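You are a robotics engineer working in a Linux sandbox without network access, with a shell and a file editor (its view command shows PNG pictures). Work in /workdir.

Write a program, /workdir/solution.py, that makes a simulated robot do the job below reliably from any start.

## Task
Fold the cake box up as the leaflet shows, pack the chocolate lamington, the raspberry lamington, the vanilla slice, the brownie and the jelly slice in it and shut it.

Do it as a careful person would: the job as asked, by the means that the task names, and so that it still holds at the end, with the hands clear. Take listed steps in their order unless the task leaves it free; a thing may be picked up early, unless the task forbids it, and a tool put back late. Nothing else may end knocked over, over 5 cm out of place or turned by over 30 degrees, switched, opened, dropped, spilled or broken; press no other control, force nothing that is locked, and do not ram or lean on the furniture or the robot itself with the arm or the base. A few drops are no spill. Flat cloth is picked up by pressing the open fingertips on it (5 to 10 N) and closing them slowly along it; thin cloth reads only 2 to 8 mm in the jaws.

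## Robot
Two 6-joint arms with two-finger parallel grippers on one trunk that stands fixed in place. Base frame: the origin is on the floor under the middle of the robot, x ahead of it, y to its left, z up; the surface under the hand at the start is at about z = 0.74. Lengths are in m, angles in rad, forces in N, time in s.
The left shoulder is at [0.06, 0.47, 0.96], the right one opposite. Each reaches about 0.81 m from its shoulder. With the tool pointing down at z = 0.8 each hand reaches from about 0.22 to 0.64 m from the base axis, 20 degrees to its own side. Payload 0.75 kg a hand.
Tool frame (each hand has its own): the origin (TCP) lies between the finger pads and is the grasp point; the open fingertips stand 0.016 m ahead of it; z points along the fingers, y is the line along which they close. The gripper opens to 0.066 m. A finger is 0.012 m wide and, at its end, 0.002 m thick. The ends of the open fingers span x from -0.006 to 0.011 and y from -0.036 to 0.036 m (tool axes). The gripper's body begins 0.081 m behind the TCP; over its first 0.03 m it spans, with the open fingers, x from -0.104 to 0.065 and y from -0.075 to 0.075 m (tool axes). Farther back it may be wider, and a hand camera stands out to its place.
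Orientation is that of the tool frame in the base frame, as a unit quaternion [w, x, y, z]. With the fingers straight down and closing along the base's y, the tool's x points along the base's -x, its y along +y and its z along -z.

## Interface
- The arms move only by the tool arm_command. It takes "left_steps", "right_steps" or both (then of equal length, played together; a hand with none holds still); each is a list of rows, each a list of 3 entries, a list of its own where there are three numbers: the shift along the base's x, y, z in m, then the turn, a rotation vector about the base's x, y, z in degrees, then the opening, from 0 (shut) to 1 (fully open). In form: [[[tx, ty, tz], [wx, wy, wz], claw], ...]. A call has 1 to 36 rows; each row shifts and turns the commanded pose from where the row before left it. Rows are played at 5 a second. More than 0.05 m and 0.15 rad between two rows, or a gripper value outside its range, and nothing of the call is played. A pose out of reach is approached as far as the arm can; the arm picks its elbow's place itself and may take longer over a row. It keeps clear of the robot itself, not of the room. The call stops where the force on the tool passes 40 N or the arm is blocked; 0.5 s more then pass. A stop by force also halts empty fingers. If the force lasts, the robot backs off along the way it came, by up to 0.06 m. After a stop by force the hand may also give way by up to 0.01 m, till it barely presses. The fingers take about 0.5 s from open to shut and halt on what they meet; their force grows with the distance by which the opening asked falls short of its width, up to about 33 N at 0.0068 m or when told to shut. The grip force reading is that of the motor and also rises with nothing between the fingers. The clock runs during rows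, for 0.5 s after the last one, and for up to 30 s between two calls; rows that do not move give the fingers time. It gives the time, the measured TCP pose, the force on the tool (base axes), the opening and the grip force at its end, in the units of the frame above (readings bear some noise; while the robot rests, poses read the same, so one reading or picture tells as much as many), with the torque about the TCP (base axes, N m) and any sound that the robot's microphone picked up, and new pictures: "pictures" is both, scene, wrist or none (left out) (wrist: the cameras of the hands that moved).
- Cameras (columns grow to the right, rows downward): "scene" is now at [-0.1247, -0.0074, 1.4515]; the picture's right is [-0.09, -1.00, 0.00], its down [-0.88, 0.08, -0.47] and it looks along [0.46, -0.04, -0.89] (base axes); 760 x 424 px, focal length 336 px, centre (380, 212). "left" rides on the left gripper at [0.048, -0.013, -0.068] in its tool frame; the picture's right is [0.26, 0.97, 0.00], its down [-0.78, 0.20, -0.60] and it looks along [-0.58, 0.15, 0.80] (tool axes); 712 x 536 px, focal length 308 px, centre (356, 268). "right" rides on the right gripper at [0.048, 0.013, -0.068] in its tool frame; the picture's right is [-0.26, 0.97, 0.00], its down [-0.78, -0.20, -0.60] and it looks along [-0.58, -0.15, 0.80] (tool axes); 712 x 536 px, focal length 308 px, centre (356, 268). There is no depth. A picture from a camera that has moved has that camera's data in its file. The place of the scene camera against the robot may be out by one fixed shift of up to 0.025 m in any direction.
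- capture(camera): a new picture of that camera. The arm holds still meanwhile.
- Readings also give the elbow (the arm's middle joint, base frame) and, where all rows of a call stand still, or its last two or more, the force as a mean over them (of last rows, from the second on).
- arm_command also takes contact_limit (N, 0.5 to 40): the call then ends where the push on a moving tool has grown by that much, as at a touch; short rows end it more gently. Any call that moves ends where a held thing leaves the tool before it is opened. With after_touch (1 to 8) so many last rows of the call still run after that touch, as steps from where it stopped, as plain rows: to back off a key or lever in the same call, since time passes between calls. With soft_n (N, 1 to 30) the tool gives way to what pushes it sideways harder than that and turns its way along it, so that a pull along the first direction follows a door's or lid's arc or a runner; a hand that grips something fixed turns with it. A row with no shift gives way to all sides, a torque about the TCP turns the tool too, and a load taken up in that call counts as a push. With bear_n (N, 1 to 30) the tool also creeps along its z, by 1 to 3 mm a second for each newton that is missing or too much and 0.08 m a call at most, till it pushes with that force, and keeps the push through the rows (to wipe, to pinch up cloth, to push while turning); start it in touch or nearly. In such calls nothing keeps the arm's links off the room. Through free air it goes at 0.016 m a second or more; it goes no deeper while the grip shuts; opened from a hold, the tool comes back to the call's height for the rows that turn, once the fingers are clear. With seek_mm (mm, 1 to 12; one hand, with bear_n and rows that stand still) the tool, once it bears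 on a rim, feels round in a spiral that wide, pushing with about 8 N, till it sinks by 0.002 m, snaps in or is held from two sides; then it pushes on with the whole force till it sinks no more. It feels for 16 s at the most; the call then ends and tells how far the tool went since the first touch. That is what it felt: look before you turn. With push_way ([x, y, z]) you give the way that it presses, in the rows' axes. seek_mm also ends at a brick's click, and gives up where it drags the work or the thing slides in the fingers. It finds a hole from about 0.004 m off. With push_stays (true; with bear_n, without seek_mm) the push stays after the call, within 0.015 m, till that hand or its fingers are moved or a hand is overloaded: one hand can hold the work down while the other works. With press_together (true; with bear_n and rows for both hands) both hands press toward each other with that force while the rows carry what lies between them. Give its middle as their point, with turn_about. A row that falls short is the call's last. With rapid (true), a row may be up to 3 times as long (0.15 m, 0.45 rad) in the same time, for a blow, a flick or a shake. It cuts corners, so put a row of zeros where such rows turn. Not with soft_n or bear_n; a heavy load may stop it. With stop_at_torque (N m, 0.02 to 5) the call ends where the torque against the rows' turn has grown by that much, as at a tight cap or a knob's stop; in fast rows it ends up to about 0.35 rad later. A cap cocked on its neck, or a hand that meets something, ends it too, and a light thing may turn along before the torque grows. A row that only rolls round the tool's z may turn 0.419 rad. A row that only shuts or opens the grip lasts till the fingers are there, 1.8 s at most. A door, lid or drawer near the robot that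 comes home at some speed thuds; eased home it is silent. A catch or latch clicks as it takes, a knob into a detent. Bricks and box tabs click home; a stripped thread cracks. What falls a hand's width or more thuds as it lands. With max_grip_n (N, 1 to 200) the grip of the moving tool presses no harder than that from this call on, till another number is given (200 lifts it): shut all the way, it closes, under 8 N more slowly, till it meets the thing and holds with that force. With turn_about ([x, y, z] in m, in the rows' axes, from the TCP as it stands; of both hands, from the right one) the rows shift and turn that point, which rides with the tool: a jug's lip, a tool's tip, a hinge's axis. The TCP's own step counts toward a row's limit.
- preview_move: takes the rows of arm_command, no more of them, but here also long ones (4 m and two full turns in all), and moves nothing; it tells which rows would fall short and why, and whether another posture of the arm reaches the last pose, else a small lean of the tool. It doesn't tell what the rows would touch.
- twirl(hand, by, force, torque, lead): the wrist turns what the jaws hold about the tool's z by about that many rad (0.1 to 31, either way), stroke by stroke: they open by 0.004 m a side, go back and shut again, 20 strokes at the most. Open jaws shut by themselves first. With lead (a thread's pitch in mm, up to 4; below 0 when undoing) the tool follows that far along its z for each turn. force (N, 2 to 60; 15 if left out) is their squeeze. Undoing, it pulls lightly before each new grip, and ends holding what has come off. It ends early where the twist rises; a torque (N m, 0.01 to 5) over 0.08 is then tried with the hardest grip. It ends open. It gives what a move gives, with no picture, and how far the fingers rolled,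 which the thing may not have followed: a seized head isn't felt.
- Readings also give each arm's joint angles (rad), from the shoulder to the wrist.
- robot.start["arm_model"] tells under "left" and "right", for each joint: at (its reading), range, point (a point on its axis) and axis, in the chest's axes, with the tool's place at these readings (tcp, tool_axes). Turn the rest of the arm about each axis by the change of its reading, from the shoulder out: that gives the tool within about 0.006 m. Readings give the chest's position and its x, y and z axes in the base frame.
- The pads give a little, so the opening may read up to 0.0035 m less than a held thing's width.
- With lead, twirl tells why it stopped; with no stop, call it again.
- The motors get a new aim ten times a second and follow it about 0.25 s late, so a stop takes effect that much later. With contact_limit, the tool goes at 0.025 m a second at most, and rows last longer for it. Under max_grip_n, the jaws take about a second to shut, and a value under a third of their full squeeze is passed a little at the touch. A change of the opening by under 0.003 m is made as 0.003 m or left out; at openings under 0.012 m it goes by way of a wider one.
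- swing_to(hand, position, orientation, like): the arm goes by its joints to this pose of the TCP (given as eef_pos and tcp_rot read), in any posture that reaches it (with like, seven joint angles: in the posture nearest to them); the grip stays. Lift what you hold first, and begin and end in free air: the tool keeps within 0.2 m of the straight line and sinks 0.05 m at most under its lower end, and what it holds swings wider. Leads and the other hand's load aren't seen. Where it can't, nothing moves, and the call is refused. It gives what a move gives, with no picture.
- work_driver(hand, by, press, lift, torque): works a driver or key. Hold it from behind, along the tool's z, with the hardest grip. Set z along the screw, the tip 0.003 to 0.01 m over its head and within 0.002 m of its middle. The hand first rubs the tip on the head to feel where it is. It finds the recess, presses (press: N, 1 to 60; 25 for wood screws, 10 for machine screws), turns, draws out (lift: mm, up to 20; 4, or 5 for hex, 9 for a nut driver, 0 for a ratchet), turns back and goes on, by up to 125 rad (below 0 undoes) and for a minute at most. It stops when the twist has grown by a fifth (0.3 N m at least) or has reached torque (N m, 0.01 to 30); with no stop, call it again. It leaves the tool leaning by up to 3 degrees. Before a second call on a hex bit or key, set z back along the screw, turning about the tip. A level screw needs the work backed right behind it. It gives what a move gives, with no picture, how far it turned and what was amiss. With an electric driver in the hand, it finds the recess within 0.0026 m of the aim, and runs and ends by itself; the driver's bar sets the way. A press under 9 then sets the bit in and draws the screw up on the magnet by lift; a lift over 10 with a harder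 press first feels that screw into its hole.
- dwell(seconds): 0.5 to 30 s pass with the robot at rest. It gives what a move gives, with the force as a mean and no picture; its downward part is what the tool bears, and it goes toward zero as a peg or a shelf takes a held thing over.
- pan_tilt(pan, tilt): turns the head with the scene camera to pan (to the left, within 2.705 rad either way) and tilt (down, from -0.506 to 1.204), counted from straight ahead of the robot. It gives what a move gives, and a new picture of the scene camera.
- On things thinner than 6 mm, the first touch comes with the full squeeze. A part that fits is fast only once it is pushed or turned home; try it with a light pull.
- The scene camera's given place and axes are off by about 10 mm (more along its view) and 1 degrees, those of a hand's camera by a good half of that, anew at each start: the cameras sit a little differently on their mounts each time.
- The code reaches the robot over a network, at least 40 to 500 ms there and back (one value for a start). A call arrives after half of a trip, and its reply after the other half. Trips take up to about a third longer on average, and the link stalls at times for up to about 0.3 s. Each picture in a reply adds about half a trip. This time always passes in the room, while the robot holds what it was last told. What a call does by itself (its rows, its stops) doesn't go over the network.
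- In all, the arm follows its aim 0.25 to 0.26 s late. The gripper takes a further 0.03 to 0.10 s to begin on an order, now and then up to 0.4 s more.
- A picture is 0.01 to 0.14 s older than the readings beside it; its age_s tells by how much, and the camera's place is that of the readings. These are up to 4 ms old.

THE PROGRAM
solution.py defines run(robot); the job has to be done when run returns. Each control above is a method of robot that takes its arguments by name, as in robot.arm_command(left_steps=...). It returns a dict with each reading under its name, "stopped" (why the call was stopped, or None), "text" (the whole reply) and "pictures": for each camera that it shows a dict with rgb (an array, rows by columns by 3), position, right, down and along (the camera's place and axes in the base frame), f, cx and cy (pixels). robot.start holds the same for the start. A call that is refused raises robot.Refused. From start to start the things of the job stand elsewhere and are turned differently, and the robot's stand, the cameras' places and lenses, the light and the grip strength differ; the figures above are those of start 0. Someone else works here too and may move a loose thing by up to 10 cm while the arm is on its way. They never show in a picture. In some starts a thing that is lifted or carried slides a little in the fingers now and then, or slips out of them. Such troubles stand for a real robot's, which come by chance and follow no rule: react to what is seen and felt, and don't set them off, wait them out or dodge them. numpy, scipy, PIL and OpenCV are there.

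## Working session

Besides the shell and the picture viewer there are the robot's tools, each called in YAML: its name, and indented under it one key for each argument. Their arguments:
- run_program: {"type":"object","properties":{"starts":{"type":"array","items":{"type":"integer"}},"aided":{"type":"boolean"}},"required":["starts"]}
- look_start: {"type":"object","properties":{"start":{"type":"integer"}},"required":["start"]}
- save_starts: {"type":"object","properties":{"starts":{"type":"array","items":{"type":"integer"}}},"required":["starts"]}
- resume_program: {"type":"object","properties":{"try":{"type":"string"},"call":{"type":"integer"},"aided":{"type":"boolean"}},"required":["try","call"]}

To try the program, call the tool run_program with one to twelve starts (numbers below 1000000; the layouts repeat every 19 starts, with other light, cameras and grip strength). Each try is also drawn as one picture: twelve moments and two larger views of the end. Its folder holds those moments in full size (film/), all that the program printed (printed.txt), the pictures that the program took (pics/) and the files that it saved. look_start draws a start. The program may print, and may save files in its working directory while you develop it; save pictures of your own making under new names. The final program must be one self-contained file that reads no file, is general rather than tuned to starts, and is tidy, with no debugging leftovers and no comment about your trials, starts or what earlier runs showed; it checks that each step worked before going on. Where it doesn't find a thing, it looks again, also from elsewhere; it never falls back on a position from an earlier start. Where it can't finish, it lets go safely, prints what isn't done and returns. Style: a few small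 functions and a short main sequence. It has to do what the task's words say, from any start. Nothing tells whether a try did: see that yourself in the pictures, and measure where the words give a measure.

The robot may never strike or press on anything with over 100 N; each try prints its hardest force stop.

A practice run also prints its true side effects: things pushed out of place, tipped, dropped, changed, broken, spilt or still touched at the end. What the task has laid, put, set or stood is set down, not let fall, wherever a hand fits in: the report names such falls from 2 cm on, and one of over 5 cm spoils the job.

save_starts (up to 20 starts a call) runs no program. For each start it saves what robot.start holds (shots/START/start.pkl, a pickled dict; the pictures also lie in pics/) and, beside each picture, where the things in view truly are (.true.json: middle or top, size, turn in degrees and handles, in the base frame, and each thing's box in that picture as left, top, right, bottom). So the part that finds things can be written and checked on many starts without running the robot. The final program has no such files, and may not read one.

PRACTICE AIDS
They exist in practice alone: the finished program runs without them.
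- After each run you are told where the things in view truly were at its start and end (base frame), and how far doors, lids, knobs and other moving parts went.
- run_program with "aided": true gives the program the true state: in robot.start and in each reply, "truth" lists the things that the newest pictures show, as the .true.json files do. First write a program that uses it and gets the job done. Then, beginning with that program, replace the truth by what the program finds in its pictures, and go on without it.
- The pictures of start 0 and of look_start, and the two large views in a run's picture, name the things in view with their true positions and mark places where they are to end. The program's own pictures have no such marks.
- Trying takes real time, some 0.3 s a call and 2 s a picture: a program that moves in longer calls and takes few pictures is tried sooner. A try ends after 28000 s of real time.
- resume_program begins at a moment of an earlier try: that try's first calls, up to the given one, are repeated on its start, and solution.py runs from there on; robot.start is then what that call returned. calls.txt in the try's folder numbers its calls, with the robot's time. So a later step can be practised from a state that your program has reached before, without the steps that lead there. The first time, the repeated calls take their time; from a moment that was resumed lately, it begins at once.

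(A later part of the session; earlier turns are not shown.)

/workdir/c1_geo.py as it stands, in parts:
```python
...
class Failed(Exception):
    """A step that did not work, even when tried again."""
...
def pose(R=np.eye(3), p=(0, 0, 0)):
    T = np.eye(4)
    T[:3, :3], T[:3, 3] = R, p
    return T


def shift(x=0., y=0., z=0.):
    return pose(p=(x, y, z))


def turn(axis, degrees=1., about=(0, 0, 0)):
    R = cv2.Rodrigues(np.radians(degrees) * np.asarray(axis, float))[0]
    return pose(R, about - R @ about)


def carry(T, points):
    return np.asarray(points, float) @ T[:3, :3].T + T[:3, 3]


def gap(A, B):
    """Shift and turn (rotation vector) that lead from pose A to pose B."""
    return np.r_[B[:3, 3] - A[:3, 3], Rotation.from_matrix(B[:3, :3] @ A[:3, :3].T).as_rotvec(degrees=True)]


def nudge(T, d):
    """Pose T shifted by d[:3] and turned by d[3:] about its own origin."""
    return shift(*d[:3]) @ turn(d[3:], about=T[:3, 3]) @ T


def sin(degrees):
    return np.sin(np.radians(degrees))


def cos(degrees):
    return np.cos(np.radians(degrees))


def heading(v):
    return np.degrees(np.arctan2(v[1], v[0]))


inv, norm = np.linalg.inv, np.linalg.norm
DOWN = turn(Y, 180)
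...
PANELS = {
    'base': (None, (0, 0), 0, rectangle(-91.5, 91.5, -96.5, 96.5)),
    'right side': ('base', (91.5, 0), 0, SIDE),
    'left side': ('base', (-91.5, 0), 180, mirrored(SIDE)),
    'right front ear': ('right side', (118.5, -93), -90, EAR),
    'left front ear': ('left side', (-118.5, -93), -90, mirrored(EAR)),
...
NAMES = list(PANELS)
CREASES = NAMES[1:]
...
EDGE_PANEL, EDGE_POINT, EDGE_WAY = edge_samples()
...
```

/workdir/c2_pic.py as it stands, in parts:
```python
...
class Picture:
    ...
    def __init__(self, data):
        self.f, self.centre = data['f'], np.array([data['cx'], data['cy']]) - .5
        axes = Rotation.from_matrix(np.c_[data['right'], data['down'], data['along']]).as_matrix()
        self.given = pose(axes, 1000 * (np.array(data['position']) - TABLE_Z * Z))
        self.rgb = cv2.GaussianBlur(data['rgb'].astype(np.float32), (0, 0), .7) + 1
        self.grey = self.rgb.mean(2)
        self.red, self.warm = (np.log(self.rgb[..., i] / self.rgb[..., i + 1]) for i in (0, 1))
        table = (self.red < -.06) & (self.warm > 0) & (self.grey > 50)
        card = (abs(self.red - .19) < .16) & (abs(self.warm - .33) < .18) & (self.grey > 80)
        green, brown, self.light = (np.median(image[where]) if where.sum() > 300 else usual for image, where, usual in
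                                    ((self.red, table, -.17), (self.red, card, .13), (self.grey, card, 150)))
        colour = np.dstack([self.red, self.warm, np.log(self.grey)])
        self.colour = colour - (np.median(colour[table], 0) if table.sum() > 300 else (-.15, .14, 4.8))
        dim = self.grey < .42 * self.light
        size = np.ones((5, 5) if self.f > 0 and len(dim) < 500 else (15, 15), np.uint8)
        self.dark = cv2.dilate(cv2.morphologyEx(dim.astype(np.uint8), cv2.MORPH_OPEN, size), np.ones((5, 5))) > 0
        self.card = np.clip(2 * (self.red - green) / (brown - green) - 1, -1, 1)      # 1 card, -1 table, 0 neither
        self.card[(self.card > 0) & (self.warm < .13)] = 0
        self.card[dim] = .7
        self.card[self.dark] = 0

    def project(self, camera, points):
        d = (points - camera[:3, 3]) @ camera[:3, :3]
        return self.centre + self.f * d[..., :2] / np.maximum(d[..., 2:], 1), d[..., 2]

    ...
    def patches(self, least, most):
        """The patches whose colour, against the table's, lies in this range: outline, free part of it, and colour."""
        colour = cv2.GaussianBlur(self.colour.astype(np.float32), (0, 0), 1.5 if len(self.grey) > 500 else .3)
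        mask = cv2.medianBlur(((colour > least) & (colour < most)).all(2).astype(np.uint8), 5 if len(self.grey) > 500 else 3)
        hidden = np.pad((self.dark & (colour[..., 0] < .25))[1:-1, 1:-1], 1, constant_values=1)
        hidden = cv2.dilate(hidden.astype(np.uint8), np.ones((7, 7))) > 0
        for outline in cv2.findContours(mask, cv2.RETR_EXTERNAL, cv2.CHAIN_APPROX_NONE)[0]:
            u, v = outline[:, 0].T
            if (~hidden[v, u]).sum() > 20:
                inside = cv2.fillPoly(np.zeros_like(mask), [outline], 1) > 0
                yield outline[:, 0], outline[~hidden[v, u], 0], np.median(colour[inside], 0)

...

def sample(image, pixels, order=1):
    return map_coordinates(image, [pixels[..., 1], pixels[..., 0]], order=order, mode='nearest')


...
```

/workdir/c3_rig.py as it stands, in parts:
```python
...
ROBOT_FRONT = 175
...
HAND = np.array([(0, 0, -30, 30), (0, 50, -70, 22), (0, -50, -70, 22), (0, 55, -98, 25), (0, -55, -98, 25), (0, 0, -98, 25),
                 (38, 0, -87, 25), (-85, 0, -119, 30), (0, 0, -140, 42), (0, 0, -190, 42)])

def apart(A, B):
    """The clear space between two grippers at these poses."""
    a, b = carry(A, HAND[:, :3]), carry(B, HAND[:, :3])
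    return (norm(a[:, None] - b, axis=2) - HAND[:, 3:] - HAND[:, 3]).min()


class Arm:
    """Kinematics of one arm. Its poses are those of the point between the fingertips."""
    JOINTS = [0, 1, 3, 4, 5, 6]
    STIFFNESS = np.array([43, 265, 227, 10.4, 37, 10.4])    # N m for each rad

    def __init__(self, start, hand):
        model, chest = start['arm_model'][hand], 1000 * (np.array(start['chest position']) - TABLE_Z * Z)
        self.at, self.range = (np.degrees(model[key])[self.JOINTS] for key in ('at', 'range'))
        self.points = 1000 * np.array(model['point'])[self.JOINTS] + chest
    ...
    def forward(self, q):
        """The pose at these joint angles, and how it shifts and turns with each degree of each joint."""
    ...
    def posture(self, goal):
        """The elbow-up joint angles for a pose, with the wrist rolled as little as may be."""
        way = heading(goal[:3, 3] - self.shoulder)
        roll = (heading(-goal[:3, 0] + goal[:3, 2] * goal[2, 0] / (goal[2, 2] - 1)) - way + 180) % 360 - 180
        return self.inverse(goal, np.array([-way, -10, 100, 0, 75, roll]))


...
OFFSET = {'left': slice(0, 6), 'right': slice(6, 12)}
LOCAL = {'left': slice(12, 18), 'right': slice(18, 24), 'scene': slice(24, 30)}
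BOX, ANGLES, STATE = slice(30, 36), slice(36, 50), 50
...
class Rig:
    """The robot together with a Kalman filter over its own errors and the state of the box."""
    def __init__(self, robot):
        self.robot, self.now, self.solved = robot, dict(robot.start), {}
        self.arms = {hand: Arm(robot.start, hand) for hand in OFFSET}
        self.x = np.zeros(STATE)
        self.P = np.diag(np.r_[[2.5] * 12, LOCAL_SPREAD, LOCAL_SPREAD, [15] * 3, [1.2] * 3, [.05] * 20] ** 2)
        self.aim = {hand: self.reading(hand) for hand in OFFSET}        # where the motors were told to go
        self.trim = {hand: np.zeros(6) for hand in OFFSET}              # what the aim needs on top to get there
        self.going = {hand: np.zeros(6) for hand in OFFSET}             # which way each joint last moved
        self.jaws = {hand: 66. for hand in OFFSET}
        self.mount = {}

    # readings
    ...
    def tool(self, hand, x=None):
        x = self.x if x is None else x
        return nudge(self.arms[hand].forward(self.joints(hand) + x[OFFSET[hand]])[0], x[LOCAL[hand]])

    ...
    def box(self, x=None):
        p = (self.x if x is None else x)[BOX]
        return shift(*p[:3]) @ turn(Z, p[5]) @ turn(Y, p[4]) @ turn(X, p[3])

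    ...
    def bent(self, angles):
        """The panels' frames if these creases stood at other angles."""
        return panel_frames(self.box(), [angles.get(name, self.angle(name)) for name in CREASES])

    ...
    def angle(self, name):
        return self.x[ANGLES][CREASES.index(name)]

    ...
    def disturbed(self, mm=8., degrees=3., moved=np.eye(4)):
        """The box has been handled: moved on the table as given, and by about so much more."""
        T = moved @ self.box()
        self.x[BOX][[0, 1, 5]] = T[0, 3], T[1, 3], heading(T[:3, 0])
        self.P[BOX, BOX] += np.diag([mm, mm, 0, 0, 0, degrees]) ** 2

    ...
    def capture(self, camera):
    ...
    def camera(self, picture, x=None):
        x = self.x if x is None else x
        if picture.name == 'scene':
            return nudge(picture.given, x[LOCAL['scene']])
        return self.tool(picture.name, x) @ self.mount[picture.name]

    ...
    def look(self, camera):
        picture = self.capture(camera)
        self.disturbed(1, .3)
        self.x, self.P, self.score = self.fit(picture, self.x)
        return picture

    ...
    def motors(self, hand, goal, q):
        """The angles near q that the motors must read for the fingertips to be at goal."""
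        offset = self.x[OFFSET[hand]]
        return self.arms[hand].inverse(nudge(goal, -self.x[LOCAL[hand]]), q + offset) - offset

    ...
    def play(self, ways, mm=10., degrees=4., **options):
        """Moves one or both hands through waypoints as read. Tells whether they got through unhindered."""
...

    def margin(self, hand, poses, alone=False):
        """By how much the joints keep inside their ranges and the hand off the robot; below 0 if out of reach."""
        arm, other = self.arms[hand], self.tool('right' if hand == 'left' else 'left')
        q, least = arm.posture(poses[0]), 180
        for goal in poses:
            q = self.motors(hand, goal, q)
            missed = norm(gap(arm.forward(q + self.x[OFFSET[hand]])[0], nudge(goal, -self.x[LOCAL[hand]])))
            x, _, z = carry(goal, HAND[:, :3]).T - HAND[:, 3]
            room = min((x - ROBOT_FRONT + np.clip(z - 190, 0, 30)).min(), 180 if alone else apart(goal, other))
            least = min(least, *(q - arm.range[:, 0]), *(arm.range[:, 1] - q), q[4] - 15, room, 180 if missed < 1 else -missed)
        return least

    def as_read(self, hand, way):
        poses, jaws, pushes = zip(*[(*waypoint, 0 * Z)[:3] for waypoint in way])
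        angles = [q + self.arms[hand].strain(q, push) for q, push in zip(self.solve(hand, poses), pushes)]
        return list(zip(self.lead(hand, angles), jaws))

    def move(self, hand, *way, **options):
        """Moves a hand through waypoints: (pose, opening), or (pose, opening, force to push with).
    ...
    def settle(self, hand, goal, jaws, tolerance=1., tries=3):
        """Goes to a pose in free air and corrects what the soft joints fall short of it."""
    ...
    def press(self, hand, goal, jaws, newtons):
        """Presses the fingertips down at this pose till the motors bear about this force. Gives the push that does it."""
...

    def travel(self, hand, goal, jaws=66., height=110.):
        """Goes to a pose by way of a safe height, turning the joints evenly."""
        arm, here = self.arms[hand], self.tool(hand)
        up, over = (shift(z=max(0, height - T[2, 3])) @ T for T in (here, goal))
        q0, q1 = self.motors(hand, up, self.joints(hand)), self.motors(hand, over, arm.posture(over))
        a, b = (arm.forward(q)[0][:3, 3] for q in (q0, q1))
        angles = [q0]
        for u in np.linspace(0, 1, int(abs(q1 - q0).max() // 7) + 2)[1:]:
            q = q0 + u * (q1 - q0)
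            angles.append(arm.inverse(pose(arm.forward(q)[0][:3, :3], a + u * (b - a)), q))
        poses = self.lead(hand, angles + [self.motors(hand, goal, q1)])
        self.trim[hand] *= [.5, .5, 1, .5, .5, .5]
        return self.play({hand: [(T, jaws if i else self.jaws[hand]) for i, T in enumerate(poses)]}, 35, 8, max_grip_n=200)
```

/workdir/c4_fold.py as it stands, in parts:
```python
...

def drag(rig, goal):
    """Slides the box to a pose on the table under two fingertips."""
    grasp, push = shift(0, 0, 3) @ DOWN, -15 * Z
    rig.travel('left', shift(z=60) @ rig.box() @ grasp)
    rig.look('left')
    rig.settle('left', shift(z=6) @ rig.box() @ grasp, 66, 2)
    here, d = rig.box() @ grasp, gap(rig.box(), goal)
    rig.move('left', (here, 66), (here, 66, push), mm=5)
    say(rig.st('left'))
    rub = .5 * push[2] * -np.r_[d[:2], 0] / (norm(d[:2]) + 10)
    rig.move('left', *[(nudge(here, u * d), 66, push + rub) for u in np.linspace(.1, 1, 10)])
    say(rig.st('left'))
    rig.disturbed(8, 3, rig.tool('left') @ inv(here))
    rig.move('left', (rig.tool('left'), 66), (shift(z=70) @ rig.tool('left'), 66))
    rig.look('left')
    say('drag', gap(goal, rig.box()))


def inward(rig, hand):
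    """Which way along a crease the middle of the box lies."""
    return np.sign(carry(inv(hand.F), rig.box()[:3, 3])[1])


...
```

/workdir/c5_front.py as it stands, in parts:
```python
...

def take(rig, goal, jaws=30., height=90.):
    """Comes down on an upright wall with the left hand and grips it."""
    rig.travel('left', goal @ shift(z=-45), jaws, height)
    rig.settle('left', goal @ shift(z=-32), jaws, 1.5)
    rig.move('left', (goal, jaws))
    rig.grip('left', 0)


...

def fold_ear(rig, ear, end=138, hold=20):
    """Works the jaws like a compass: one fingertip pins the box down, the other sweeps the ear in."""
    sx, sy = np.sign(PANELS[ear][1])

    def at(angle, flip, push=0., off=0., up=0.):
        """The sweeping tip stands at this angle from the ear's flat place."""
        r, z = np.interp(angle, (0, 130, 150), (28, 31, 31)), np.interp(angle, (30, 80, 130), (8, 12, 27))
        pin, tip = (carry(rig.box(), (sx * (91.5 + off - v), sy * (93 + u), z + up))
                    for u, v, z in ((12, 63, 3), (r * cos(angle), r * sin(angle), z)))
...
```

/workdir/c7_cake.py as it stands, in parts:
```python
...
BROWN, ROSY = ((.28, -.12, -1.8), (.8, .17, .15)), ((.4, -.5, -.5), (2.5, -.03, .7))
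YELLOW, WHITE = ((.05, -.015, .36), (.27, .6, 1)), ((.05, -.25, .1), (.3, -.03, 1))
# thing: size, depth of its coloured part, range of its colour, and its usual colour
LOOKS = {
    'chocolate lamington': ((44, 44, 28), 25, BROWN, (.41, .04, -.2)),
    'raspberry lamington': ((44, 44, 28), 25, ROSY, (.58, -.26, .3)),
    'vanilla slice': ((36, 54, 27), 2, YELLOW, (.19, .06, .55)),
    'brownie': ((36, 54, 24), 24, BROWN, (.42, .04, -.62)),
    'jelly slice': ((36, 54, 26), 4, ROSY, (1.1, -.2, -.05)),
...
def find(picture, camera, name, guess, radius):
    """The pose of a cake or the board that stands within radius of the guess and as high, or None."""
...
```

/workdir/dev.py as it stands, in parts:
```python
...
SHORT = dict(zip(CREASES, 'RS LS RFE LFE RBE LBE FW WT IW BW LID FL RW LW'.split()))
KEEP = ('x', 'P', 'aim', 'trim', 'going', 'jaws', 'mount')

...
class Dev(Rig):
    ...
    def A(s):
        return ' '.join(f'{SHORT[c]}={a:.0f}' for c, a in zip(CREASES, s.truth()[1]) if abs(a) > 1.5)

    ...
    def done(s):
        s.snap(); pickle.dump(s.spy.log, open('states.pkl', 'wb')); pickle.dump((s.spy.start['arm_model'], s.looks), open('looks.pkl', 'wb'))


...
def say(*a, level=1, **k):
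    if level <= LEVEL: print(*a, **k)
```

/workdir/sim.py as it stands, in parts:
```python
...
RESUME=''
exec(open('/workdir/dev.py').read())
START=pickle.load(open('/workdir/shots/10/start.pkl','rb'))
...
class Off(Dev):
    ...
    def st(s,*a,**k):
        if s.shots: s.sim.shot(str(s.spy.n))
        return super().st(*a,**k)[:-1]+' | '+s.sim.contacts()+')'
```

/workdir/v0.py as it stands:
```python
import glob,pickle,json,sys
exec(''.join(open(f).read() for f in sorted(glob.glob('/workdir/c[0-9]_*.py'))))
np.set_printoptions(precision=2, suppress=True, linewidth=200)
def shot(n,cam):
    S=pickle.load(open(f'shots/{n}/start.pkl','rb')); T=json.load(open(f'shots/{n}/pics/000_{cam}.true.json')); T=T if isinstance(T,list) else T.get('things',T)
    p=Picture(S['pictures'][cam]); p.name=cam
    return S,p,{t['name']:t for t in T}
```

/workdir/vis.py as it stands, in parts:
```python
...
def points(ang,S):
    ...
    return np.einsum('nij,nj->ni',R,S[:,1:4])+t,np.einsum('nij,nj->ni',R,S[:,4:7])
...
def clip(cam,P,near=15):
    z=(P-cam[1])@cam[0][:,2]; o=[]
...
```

```bash
cd /workdir && python3 - <<'E'
s=open('c2_pic.py').read()
s=s.replace("self.card[(self.card > 0) & (self.warm < .13)] = 0","self.card[(self.card > 0) & (self.colour[..., 1] < .01)] = 0")
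open('c2_pic.py','w').write(s)
s=open('c3_rig.py').read()
s=s.replace("""        self.mount = {}
""","""        self.mount, self.views, self.places = {}, [], {}                # hand cameras, scene pictures, cakes and board
        self.ceiling = 110.                                             # the height at which a hand clears the box
""")
s=s.replace("""    def travel(self, hand, goal, jaws=66., height=110.):
        \"\"\"Goes to a pose by way of a safe height, turning the joints evenly.\"\"\"
        arm, here = self.arms[hand], self.tool(hand)
        up, over = (shift(z=max(0, height - T[2, 3])) @ T for T in (here, goal))""","""    def travel(self, hand, goal, jaws=66., height=None):
        \"\"\"Goes to a pose by way of a safe height, turning the joints evenly.\"\"\"
        arm, here = self.arms[hand], self.tool(hand)
        up, over = (shift(z=max(0, (height or self.ceiling) - T[2, 3])) @ T for T in (here, goal))""")
s=s.replace("""        return self.play({hand: [(T, jaws if i else self.jaws[hand]) for i, T in enumerate(poses)]}, 35, 8, max_grip_n=200)""",
"""        way = [(T, jaws if i else self.jaws[hand]) for i, T in enumerate(poses)]
        return self.play({hand: way}, 35, 8, **({'max_grip_n': 200} if jaws else {}))

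    def park(self, hand):
        self.travel(hand, shift(340, 600 if hand == 'left' else -450, 260) @ DOWN)""")
a=s.index("    def margin("); b=s.index("    def as_read(")
s=s[:a]+'''    def margin(self, hand, poses, floor=-30.):
        """By how much the joints keep inside their ranges and the hand off the robot; below 0 if out of reach."""
        arm = self.arms[hand]
        x, _, z = (hand_balls(poses) - HAND[:, 3:]).T
        q, least = None, (x - ROBOT_FRONT + np.clip(z - 190, 0, 30)).min()
        for goal in poses:
            if least < floor:
                break
            q = self.motors(hand, goal, arm.posture(goal) if q is None else q)
            missed = norm(gap(arm.forward(q + self.x[OFFSET[hand]])[0], nudge(goal, -self.x[LOCAL[hand]])))
            least = min(least, *(q - arm.range[:, 0]), *(arm.range[:, 1] - q), q[4] - 15, 180 if missed < 1 else -missed)
        return least

'''+s[b:]
a=s.index("def apart("); b=s.index("class Arm")
s=s[:a]+'''def hand_balls(poses):
    return np.array([carry(T, HAND[:, :3]) for T in poses])


'''+s[b:]
open('c3_rig.py','w').write(s)

s=open('c5_front.py').read()
a=s.index("def take("); b=s.index("def fold_ear(")
s=s[:a]+s[b:]
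open('c5_front.py','w').write(s)
s=open('c4_fold.py').read()
a=s.index("def drag("); b=s.index("def inward(")
s=s[:a]+s[b:]
open('c4_fold.py','w').write(s)
s=open('c7_cake.py').read()
s=s.replace("WHITE = ((.05, -.015, .36), (.27, .6, 1)), ((.05, -.25, .1), (.3, -.03, 1))","WHITE = ((.05, -.015, .36), (.27, .6, 1)), ((.07, -.25, .1), (.33, -.02, 1))")
open('c7_cake.py','w').write(s)
E
cat > c3_room.py <<'E'


# ---------------------------------------------------------------- making room for a step

class Room:
    """The table's near edge and a height map of what stands on it, from the scene pictures."""
    CELLS = np.mgrid[100:900:5, -500:950:5, 0:1][..., 0].transpose(1, 2, 0)

    def __init__(self, rig):
        free, x = False, self.CELLS[..., 0]
        for picture in rig.views:
            uv = picture.project(rig.camera(picture), self.CELLS)[0]
            red, warm, light = (sample(picture.colour[..., i], uv) for i in range(3))
            free = free | (light > -.7) & ((abs(red) < .08) & (warm > -.1) | (red > 0) & (red < .5) & (warm > .02) & (x < 680))
        free = cv2.morphologyEx(cv2.morphologyEx(free.astype(np.uint8), cv2.MORPH_CLOSE, np.ones((2, 2))), cv2.MORPH_OPEN, np.ones((5, 5)))
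        parts = cv2.connectedComponents(free, connectivity=4)[1]
        free = parts == np.bincount(parts[parts > 0]).argmax()
        self.edge = min(310, np.median(x[free.argmax(0), 0][120:180]))
        board = (abs(carry(inv(rig.places['board']), self.CELLS)[..., :2]) - (75, 135)).max(2)
        tall = ~free & (x > 320) & (board > 35)
        tall = cv2.morphologyEx(tall.astype(np.uint8), cv2.MORPH_OPEN, np.ones((7, 7))) > 0
        depth = np.cumsum(tall, 0) * tall - cv2.distanceTransform((~tall).astype(np.uint8), cv2.DIST_L2, 5)
        self.height = np.maximum(8.5 * depth, 40 - 2 * np.maximum(board, 0))

    def clearance(self, points):
        """About how far these points are from the things on the table."""
        return (points[..., 2] - sample(self.height, (points[..., 1::-1] - self.CELLS[0, 0, 1::-1]) / 5)) / 2

    def margin(self, poses):
        """By how much a hand at these poses clears those things, and keeps over the table where it works low."""
        low = [T[0, 3] - self.edge for T in poses if T[2, 3] < 50]
        return min([(self.clearance(hand_balls(poses)) - HAND[:, 3]).min() + 8, *low])


def take(rig, goal, jaws=30., hand='left'):
    """Comes down on an upright wall and grips it."""
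    rig.travel(hand, shift(z=50) @ goal, jaws)
    rig.settle(hand, shift(z=34) @ goal, jaws, 1.5)
    rig.move(hand, (goal, jaws))
    rig.grip(hand, 0)


def drag(rig, goal):
    """Slides the flat blank to a place on the table under two fingertips."""
    grasp = shift(0, 0, 3) @ DOWN
    rig.travel('left', shift(z=60) @ rig.box() @ grasp)
    rig.look('left')
    rig.settle('left', shift(z=6) @ rig.box() @ grasp, 66, 2)
    here, d = rig.box() @ grasp, gap(rig.box(), goal) * [1, 1, 0, 0, 0, 0]
    push = rig.press('left', here, 66, 22) * -Z + 7 * d[:3] / (norm(d) + 10)
    say(rig.st('left'))
    rig.move('left', *[(nudge(here, u * d), 66, push) for u in np.linspace(.1, 1, 10)])
    say(rig.st('left'))
    rig.disturbed(8, 3, shift(*gap(here, rig.tool('left'))[:3]))
    rig.move('left', (rig.tool('left'), 66), (shift(z=70) @ rig.tool('left'), 66))


def path_to(rig, goal):
    return [nudge(rig.box(), u * gap(rig.box(), goal)) for u in np.linspace(0, 1, 5)]


def side_grips(rig, goal):
    """The ways in which the left hand can take the box to this pose by an upright side, with their margins."""
    sides = [PANELS[side][1][0] for side in ('right side', 'left side') if rig.angle(side) > 60]
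    grips = [shift(x, 0, 32) @ turn(X, lean) @ turn(Z, yaw) @ DOWN for x in sides for yaw in (90, -90) for lean in (0, -20)]
    ways = [[T @ grip for T in path_to(rig, goal)] for grip in grips]
    return [(rig.margin('left', way[::2], 0) - way[0][2, 2] * 30 - 30, way) for way in ways]


def shove(rig, goal):
    """Takes the box by a side and sets it down at this pose."""
    way = max(side_grips(rig, goal), key=lambda grip: min(15, grip[0]))[1]
    take(rig, way[0])
    before = rig.tool('left')
    rig.move('left', *[(shift(z=3) @ T, 0) for T in way], (way[-1], 0), mm=15)
    say('shove', rig.st('left'), end='')
    rig.disturbed(5, 2, rig.tool('left') @ inv(before))
    rig.grip('left', 30)
    rig.move('left', (shift(z=50) @ rig.tool('left'), 30), (shift(z=90) @ rig.tool('left'), 66), mm=20)


def best_place(rig, tasks, cost):
    """The cheapest place for the box at which each task (hand, {style: poses}) can be done in one of its styles."""
    room, here, frames = Room(rig), rig.box(), rig.frames()
    outline = np.concatenate([carry(frames[name], EDGE_POINT[EDGE_PANEL == i][::8]) for i, name in enumerate(NAMES)])
    flat = max(rig.angle('right side'), rig.angle('left side')) < 60
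    yaws = [heading(here[:3, 0])] if flat else range(-24, 33, 8)
    places = [shift(x, y) @ turn(Z, yaw) for x in range(280, 481, 15) for y in range(0, 441, 30) for yaw in yaws]
    best, chosen = -np.inf, None
    for place in [here] + sorted(places, key=cost):
        if 10 - cost(place) <= best:
            break
        M, floor = place @ inv(here), best + cost(place)
        least = min(10, room.clearance(carry(M, outline)).min() + 5, place[0, 3] - room.edge - 35)
        styles = []
        for hand, ways in tasks:
            if least > floor:
                margins = {style: min(least, room.margin(M @ way)) for style, way in ways.items()}
                margins = {style: min(m, rig.margin(hand, M @ ways[style], floor)) for style, m in margins.items() if m > floor}
                styles.append(max(margins, key=margins.get, default=None))
                least = margins.get(styles[-1], -np.inf)
        if least > floor and place is not here:
            passing = [room.clearance(carry(T @ inv(here), outline)).min() for T in path_to(rig, place)]
            least = min(least, min(passing) - min(0, passing[0]) + 10, 10 if flat else max(m for m, _ in side_grips(rig, place)) + 5)
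        if least > floor:
            best, chosen = least - cost(place), (place, styles, least)
    return chosen


def arrange(rig, *tasks, cost=lambda place: 0):
    """Moves the box, if need be, to where the tasks can be done. Gives the style for each."""
    here = rig.box()

    def effort(place):
        d = gap(here, place)
        return cost(place) + (6 + norm(d * [1, 1, 0, 0, 0, 2]) / 40 if d.any() else 0)

    place, styles, least = best_place(rig, [(hand, {k: np.array(v) for k, v in ways.items()}) for hand, ways in tasks], effort)
    say('arrange', place[:2, 3], f'{heading(place[:3, 0]):.0f}', styles, f'{least:.0f}')
    if norm(gap(here, place)) > 1:
        (drag if max(rig.angle('right side'), rig.angle('left side')) < 60 else shove)(rig, place)
        rig.look('left')
        say(gap(place, rig.box()), rig.A())
    return styles
E
cat >> c7_cake.py <<'E'


SLOTS = {'chocolate lamington': (-33, 42), 'raspberry lamington': (33, 42),
         'vanilla slice': (0, -24), 'brownie': (52, -24), 'jelly slice': (-52, -24)}
# The outline of the fingers and the cameras across the jaws: x and z from the fingertips.
PROFILE = np.linspace([(-110, 0, -98), (-55, 0, -98), (-31, 0, -75), (5, 0, 0), (21, 0, -75), (32, 0, -82), (60, 0, -82)],
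                      [(-55, 0, -98), (-31, 0, -75), (-5, 0, 0), (21, 0, -75), (32, 0, -82), (60, 0, -82), (60, 0, -105)], 20).reshape(-1, 3)


def slot(rig, name):
    return rig.box() @ shift(*SLOTS[name], 3)


def cake_grip(spin, lean):
    """The hand's pose against a cake: closing across its width (spin 90 or 270) or its length."""
    return shift(z=11) @ turn(Z, spin) @ turn(Y, -lean) @ DOWN


def grip_margin(rig, hand, T):
    """By how much a hand can reach this pose from above, and keeps off the box's walls there."""
    P = carry(inv(rig.box()) @ T, PROFILE)
    walls = np.maximum(abs(abs(P[:, :2]).max(1) - 92) - 6, P[:, 2] - 55).min()
    return min(walls + 3, rig.margin(hand, [T, shift(z=65) @ T], 0)) if walls > -3 else walls


def best_carry(rig, name, source, target):
    """How best to take a cake from one place to another: merit (below 0 if it can't be), hand, grip, turn of the cake."""
    square, options = 'lamington' in name, []
    for hand in OFFSET:
        for lean in (0, 12, 24, 30, 35, -12):
            pick, put = ({spin: grip_margin(rig, hand, T @ cake_grip(spin, lean)) for spin in range(0, 360, 90)} for T in (source, target))
            for a in pick:
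                for b in put:
                    margin = min(pick[a], put[b], 6)
                    if square or (a - b) % 180 == 0:
                        ease = 1 - abs(lean) / 150 - .3 * (a % 180 == 0 and not square) - .05 * (b % 180 == 0) - .02 * (a != b)
                        options.append((margin * ease, hand, (a, lean), b - a))
    return max(options)


def surface(rig, place):
    """This pose, set on what lies under it: the box's floor, the board or the table."""
    on_box, on_board = (abs(carry(inv(T), place[:3, 3])[:2]) for T in (rig.box(), rig.places['board']))
    return shift(z=(3 if (on_box < 92).all() else 10 if (on_board < (75, 135)).all() else 0) - place[2, 3]) @ place


def spot(rig, picture, name, radius):
    """Looks for a cake within radius of where it was. Tells whether it is there."""
    for _ in range(2):
        place = find(picture, rig.camera(picture), name, rig.places[name], radius)
        if place is None:
            return False
        old, step = rig.places[name], 90 if 'lamington' in name else 180
        place = surface(rig, place @ turn(Z, -step * round(gap(old, place)[5] / step)))
        rig.places[name] = place
        if place[2, 3] == old[2, 3]:
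            break
    return True


def pick(rig, hand, name, grip):
    """Takes a cake gently. Tells whether it is in the jaws."""
    width = LOOKS[name][0][grip[0] % 180 == 0]
    jaws = min(66, width + 16)
    rig.travel(hand, shift(z=65) @ rig.places[name] @ cake_grip(*grip), height=75 if rig.tool(hand)[1, 3] < rig.box()[1, 3] + 80 else None)
    for height in (65, 32):
        before = rig.places[name]
        rig.settle(hand, shift(z=height) @ before @ cake_grip(*grip), 66, 2 if height > 40 else 1)
        if not spot(rig, rig.capture(hand), name, 40) or norm(gap(before, rig.places[name])) > (35 if height > 40 else 10):
            return False
        say('spot', gap(before, rig.places[name]), end='')
    goal = rig.places[name] @ cake_grip(*grip)
    rig.settle(hand, shift(z=22) @ goal, jaws)
    rig.settle(hand, goal, jaws, 1.5, 1)
    rig.grip(hand, 0, 3.5)
    say(rig.st(hand), end='')
    if abs(rig.width(hand) - width) < 6:
        return True
    release(rig, hand, jaws)
    return False


def release(rig, hand, jaws):
    rig.grip(hand, jaws)
    rig.move(hand, (shift(z=65) @ rig.tool(hand), jaws))


def put(rig, hand, name, target):
    """Carries the cake in the jaws to a place, given against the box, and sets it down. Tells whether it got there."""
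    width, grip = rig.width(hand), inv(rig.places[name]) @ rig.tool(hand)
    rig.move(hand, (shift(z=45) @ rig.tool(hand), 0))
    for height in (68, 68, 10, 0):
        if rig.width(hand) < width - 8:
            rig.grip(hand, 66)
            return False
        goal = shift(z=height) @ rig.box() @ target @ grip
        if norm(gap(rig.tool(hand), goal)) > 70 or height == 68 and not rig.looked:
            rig.travel(hand, goal, 0, 78)
            rig.look(hand)
        else:
            rig.settle(hand, goal, 0, 1.2, 2 if height else 1)
        say(rig.st(hand), end='')
    rig.places[name] = rig.box() @ target
    release(rig, hand, width + 9)
    return True
E
sed -i 's/        if norm(gap(rig.tool(hand), goal)) > 70 or height == 68 and not rig.looked:/        if height > 68:/; s/for height in (68, 68, 10, 0):/for height in (70, 60, 10, 0):/' c7_cake.py
cat >> c7_cake.py <<'E'


def survey(rig):
    """Finds the board and the cakes in a new scene picture. Gives the names of the cakes that show."""
    picture = rig.look('scene')
    board = find(picture, rig.camera(picture), 'board', rig.places.get('board', shift(450, -100)), 330)
    if board is not None:
        rig.places['board'] = board
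    for name in SLOTS:
        rig.places.setdefault(name, shift(450, -100, 10))
    return [name for name in SLOTS if 'board' in rig.places and (spot(rig, picture, name, 30) or spot(rig, picture, name, 450))]


def packed(rig, name):
    x, y, _ = carry(inv(rig.box()), rig.places[name][:3, 3])
    return norm(np.subtract((x, y), SLOTS[name])) < 12


def halfway(rig, name):
    """A free place on the board or in the box from which the other hand can take a cake on."""
    places = [rig.places['board'] @ shift(x, y, 10) for x in (-38, 38) for y in (-90, 0, 90)] + [slot(rig, other) for other in SLOTS]
    free = [T for T in places if min(norm(gap(T, rig.places[other])[:2]) for other in SLOTS) > 50]
    free.sort(key=lambda T: max(norm((T[:3, 3] - arm.shoulder)[:2]) for arm in rig.arms.values()))
    return max(free[:3], key=lambda T: min(best_carry(rig, name, *leg)[0] for leg in ((rig.places[name], T), (T, slot(rig, name)))))


def pack(rig, name):
    """Puts a cake in its place in the box, with the hand that reaches both; else by way of a place in between."""
    for _ in range(6):
        target = slot(rig, name)
        merit, hand, grip, spin = best_carry(rig, name, rig.places[name], target)
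        if merit <= 0:
            target = halfway(rig, name)
            merit, hand, grip, spin = best_carry(rig, name, rig.places[name], target)
        say('\npack', name, hand, grip, spin, f'{merit:.1f}', target[:3, 3], end=' ')
        rig.park('left' if hand == 'right' else 'right')
        if not (pick(rig, hand, name, grip) and put(rig, hand, name, inv(rig.box()) @ target @ turn(Z, spin))):
            rig.park(hand)
            survey(rig)
        if packed(rig, name):
            return
    raise Failed(f'the {name} is not packed')
E
cat > c8_shut.py <<'E'


# ---------------------------------------------------------------- shutting the lid

def behind_lid(rig, wall, lid, flip, ahead=0., push=0., off=0.):
    """Waypoint at which the back of the shut fingers lies on the lid's far end, with the two creases at these angles."""
    slope = wall + lid
    corner = carry(inv(rig.box()) @ rig.bent({'back wall': wall, 'lid': lid})['lid'], (0, 333, -1.5 - off))
    lean = np.interp(slope, (30, 100), (35, 0))
    down = max(slope, 68 - lean) if slope < 68 - lean else slope
    tip = corner + 25 * np.array([0, -cos(down), -sin(down)]) + (2.4 * min(1, abs(sin(slope)) * 2) - ahead) * Y
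    return rig.box() @ shift(*tip) @ turn(X, -lean) @ turn(Z, 90 - 90 * flip) @ DOWN, 0, -push * Z


def shutting(rig):
    """What the two hands have to reach to shut the lid, in their various styles."""
    start = rig.angle('back wall')
    sweeps = {flip: [behind_lid(rig, *angles, flip)[0] for angles in ((start, 0), (90, 0), (90, 45), (90, 90))] for flip in (1, -1)}
    holds = {lean: [shift(z=z) @ side_hold(rig, lean) for z in (0, 50)] for lean in (20, 32, 44)}
    return ('left', sweeps), ('right', holds)


def side_hold(rig, lean):
    return rig.box() @ shift(-91.5, -45, 36) @ turn(Z, 90) @ turn(Y, -lean) @ DOWN


def shut(rig):
    flip, lean = arrange(rig, *shutting(rig))
    rig.park('left')
    rig.travel('right', shift(z=70) @ side_hold(rig, lean))
    rig.look('right')
    take(rig, side_hold(rig, lean), 24, 'right')
    say('hold', rig.st('right'), end='')
    start = rig.angle('back wall')
    rig.travel('left', behind_lid(rig, start, 0, flip, -45)[0], 0)
    rig.settle('left', behind_lid(rig, start, 0, flip, -15)[0], 0, 2)
    for way in ((start, 0), (55, 0)), ((55, 0), (86, 4)), ((86, 4), (90, 25)), ((90, 25), (90, 50)):
        rig.move('left', *[behind_lid(rig, *angles, flip) for angles in np.linspace(*way, 5)], mm=12)
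        say(rig.st('left'), end='')
    rig.grip('right', 20)
    rig.move('right', (rig.tool('right') @ shift(z=-90), 20), mm=20)
    rig.park('right')
    say(rig.st('left'), end='')
    for lid in (60, 68, 74, 78, 82, 86, 90):
        rig.move('left', behind_lid(rig, 90, lid, flip, 2))
        say(rig.st('left'), end='')
    rig.press('left', behind_lid(rig, 90, 90, flip, 2)[0], 0, 16)
    say(rig.st('left'), end='')
    rig.move('left', (shift(z=15) @ rig.tool('left'), 0))
    say(rig.st('left'), end='')
    rig.move('left', (shift(z=120) @ rig.tool('left'), 0))
    say(rig.st('left'), end='')


def nearness(rig):
    """A cost for places of the box: how far its farthest slot is beyond the right hand's easy reach."""
    shoulder = rig.arms['right'].shoulder
    return lambda place: max(0, max(norm((carry(place, (*xy, 0)) - shoulder)[:2]) for xy in SLOTS.values()) - 665) / 5
E
python3 - <<'E'
s=open('/workdir/dev.py').read()
s=s.replace("'jaws', 'mount')","'jaws', 'mount', 'places', 'ceiling')")
open('/workdir/dev.py','w').write(s)
s=open('/workdir/c3_rig.py').read()
s=s.replace("""    def park(self, hand):
        self.travel(hand, shift(340, 600 if hand == 'left' else -450, 260) @ DOWN)""","""    def park(self, hand):
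        rest = shift(340, 600 if hand == 'left' else -450, 260) @ DOWN
        if norm(gap(self.tool(hand), rest)) > 50:
            self.travel(hand, rest, height=max(self.ceiling, 200))""")
open('/workdir/c3_rig.py','w').write(s)
E
cat > v4.py <<'E'
exec(open('sim.py').read()); exec(open('v0.py').read())
outs=[]
for n in range(19):
    S,p,T=shot(n,'scene')
    class R: start=S
    rig=Rig(R); rig.views=[p]; rig.places['board']=find(p,p.given,'board',shift(450,-100),330)
    room=Room(rig); print(n,room.edge,end=' | ')
    im=np.dstack([sample(p.rgb[...,i],p.project(p.given,room.CELLS)[0]) for i in (2,1,0)])
    im[...,2]+=np.where(room.height>0,60+room.height/3,0); im[int((room.edge-100)/5)]=255
    outs.append(np.clip(im,0,255).astype(np.uint8)[::-1,::-1])
outs.append(outs[0]*0)
cv2.imwrite('a.png',np.vstack([np.hstack(outs[i:i+5]) for i in range(0,20,5)]))
E
python3 v4.py
```

```text
0 220.0 | 1 255.0 | 2 245.0 | 3 255.0 | 4 225.0 | 5 260.0 | 6 270.0 | 7 265.0 | 8 225.0 | 9 235.0 | 10 220.0 | 11 265.0 | 12 235.0 | 13 235.0 | 14 210.0 | 15 230.0 | 16 245.0 | 17 240.0 | 18 245.0 | 
```

View /workdir/a.png

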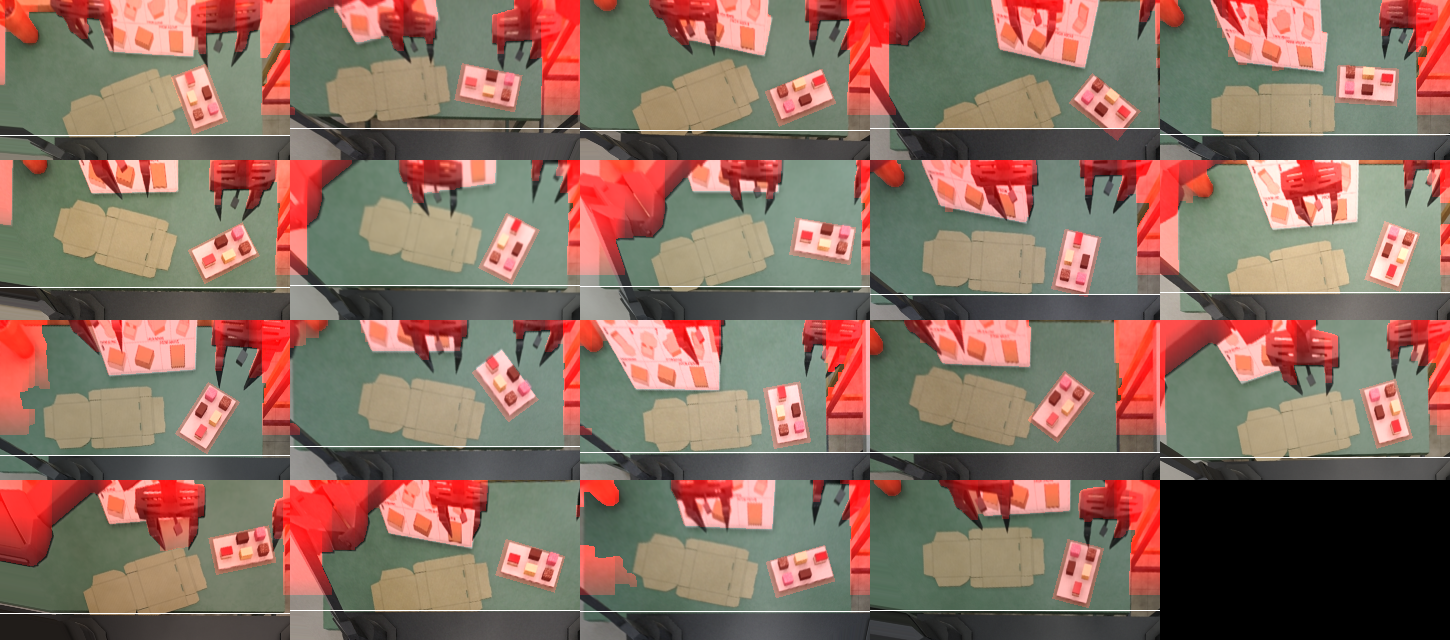

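```bash
cd /workdir && python3 - <<'E'
s=open('c3_room.py').read()
a=s.index("        free, x = False"); b=s.index("        board = (abs(carry")
s=s[:a]+'''        table, card, x = False, False, self.CELLS[..., 0]
        for picture in rig.views:
            uv = picture.project(rig.camera(picture), self.CELLS)[0]
            red, warm, light = (sample(picture.colour[..., i], uv) for i in range(3))
            table = table | (light > -.55) & (red < .07)
            card = card | (light > -.7) & (red >= .07) & (red < .5) & (warm > .01) & (x < 680)
        self.edge = min(310, np.percentile(x[opened(table, 7).argmax(0), 0][60:240], 30))
        free = opened(~opened(~(table | card), 2), 5)
        parts = cv2.connectedComponents(free.astype(np.uint8), connectivity=4)[1]
        free = parts == np.bincount(parts[parts > 0]).argmax()
'''+s[b:]
s=s.replace("""        tall = ~free & (x > 320) & (board > 35)
        tall = cv2.morphologyEx(tall.astype(np.uint8), cv2.MORPH_OPEN, np.ones((7, 7))) > 0
""","""        tall = opened(~free & (x > 320) & (board > 35), 7)
""")
open('c3_room.py','w').write(s)
s=open('c2_pic.py').read()
s=s.replace("def sample(image","""def opened(mask, size):
    \"\"\"The mask without its parts that are narrower than size.\"\"\"
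    return cv2.morphologyEx(mask.astype(np.uint8), cv2.MORPH_OPEN, np.ones((size, size))) > 0


def sample(image""")
s=s.replace("""        size = np.ones((5, 5) if self.f > 0 and len(dim) < 500 else (15, 15), np.uint8)
        self.dark = cv2.dilate(cv2.morphologyEx(dim.astype(np.uint8), cv2.MORPH_OPEN, size), np.ones((5, 5))) > 0
""","""        self.near = len(dim) > 500          # a hand's camera
        self.dark = cv2.dilate(opened(dim, 15 if self.near else 5).astype(np.uint8), np.ones((5, 5))) > 0
""").replace("if len(self.grey) > 500 else","if self.near else")
open('c2_pic.py','w').write(s)
E
python3 v4.py
```

```text
0 220.0 | 1 310 | 2 235.0 | 3 260.0 | 4 225.0 | 5 255.0 | 6 265.0 | 7 260.0 | 8 225.0 | 9 230.0 | 10 220.0 | 11 260.0 | 12 230.0 | 13 230.0 | 14 230.0 | 15 245.0 | 16 245.0 | 17 235.0 | 18 240.0 | 
```

View /workdir/a.png

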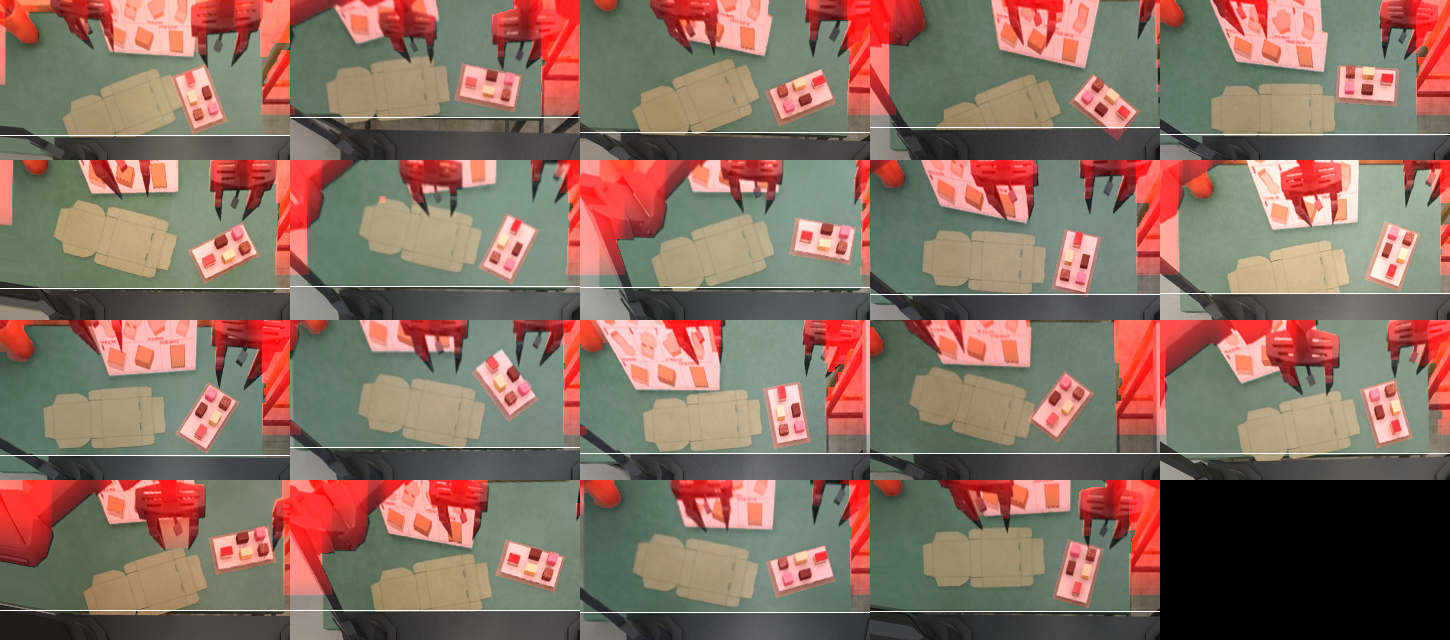

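```bash
cd /workdir && cat > p0.py <<'E'
exec(open('sim.py').read()); exec(open('v0.py').read())
import time
LEVEL=1
def say(*a,level=1,**k):
    if level<=LEVEL: print(*a,**k)
DONE=dict(RS=88,LS=88,RFE=90,LFE=90,FW=90,WT=90,IW=90,RBE=88,LBE=88,BW=26,FL=100,RW=98,LW=98)
def layout(n,box=None,sets=DONE):
    S,p,T=shot(n,'scene')
    class R: start=S
    rig=Rig(R); rig.views=[p]
    # a picture without the hands: paint the robot as table, except next to the leaflet
    p.colour=p.colour.copy(); d=cv2.dilate((p.colour[...,2]<-.6).astype(np.uint8),np.ones((7,7))); d[int(p.project(p.given,np.array([270.,0,0]))[0][1]):]=0
    p.colour=np.dstack([(cv2.inpaint(np.clip(128+60*p.colour[...,i],0,255).astype(np.uint8),d,3,cv2.INPAINT_TELEA)-128.)/60 for i in range(3)])
    p0=shot(n,'scene')[1]
    c=np.mean([1000*np.array(T[k]['centre'][:2])-find(p0,p.given,k,shift(450,-100,10),330)[:2,3] for k in SLOTS],0); rig.x[LOCAL['scene']][:2]=c
    for k in LOOKS: rig.places[k]=find(p0,rig.camera(p),k,shift(450,-100,10*(k!='board')),330)
    b=T['cake box']; rig.x[BOX][[0,1,5]]=box or (*(1000*np.array(b['centre'][:2])),b['yaw'])
    rig.x[ANGLES]=[sets.get(SHORT[c],0) for c in CREASES]; rig.A=lambda:''; rig.look=lambda *a:None
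    return rig
def shove(rig,T): rig.x[BOX][[0,1,5]]=*T[:2,3],heading(T[:3,0])
drag=shove
E
cat > p1.py <<'E'
exec(open('p0.py').read())
for n in map(int,sys.argv[1:]):
    rig=layout(n,(410,320,-8)); t=time.time(); print(n,end=' '); LEVEL=0
    st=arrange(rig,*shutting(rig),cost=nearness(rig)); print(rig.x[BOX][[0,1,5]],st,'%.0fs'%(time.time()-t),end=' ')
    for name in SLOTS:
        for i in range(2):
            target=slot(rig,name); m,h,g,s=best_carry(rig,name,rig.places[name],target)
            if m<=0: target=halfway(rig,name); m,h,g,s=best_carry(rig,name,rig.places[name],target); print('via%d'%target[2,3],end='')
            print(f'{h[0].upper()}{g[0]},{g[1]}({m:.0f})',end=' '); rig.places[name]=target@turn(Z,s)
            if packed(rig,name): break
    print('%.0fs'%(time.time()-t))
E
export OMP_NUM_THREADS=1; (python3 p1.py 0 1 2 3 4 5 6 7 8 9 > o1.txt 2>&1 & python3 p1.py 10 11 12 13 14 15 16 17 18 > o2.txt 2>&1; wait); cat o1.txt o2.txt
```

```text
0 [355. 180.   0.] [1, 20] 2s L270,0(6) L180,24(5) L270,0(6) L180,24(3) R270,30(5) 6s
1 [370.  60.   0.] [1, 20] 1s R90,24(5) R0,30(5) R90,0(2) R270,24(5) L270,0(6) 5s
2 [355. 120.   0.] [1, 20] 2s L270,24(5) L180,24(5) via10R0,0(4) L270,24(5) via10R0,0(4) L270,24(5) via10R0,0(4) L270,24(5) 24s
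3 [370.  60.  -8.] [1, 20] 1s R0,24(1) L270,35(4) R270,12(5) R270,12(5) R90,0(6) 5s
4 [370. 180.  -8.] [1, 32] 3s L180,35(3) L270,12(6) R270,35(3) L270,35(2) R90,35(5) 7s
5 [370. 150.  -8.] [1, 20] 3s via9R0,0(6) L270,12(6) via9R0,0(6) L270,12(6) L270,35(3) L270,35(1) L270,12(6) 20s
6 [400.  90. -24.] [1, 20] 2s L180,24(5) L270,35(2) via10R270,-12(6) L90,-12(5) via10R270,-12(6) L90,-12(5) R270,12(5) 17s
7 [370.  60.  -8.] [1, 20] 1s R90,24(5) R270,24(3) R270,12(5) R90,12(6) R270,0(6) 5s
8 [370. 120.  -8.] [1, 20] 2s L270,0(6) L270,-12(6) L270,24(5) L180,35(0) R270,12(5) 6s
9 [370.  60.  -8.] [1, 20] 1s R270,24(5) R270,30(5) R270,12(5) R270,12(5) R270,0(6) 5s
10 [385. 180. -24.] [1, 32] 2s via10R270,0(6) L270,0(6) via10R0,0(6) L270,0(6) L270,30(5) L270,24(5) L270,0(6) 19s
11 [370.  60.  -8.] [1, 20] 1s R0,24(4) R0,24(3) R270,12(5) R270,12(5) R270,30(3) 5s
12 [370. 120.  -8.] [1, 20] 3s L180,12(5) L180,35(4) L180,24(3) R270,24(3) R270,24(5) 7s
13 [370.  60. -16.] [1, 20] 1s R0,24(5) R0,24(5) via3L0,35(-1) L270,0(6) L270,12(1) L270,0(6) 9s
14 [370.  60.  -8.] [1, 20] 1s R270,24(5) R0,30(5) R270,12(5) R270,12(5) R270,0(6) 5s
15 [370.  60.  -8.] [1, 20] 1s R270,24(2) R270,24(3) via3R0,-12(3) L270,0(6) via3R0,30(-2) R0,-12(2) 18s
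16 [370.  60.  -8.] [1, 20] 1s R90,24(5) R90,30(5) R90,12(6) R90,12(6) R90,0(6) 5s
17 [370. 120.   0.] [1, 20] 2s L180,24(5) L90,-12(6) via10R0,0(4) L270,12(6) via10R0,0(4) L270,12(6) via10R0,0(4) L270,12(6) 26s
18 [370. 150.  -8.] [1, 20] 2s via10R0,0(6) L270,0(6) via10R270,12(5) L270,0(6) via10R270,-12(6) L270,0(6) L270,24(5) L90,-12(6) 26s
```

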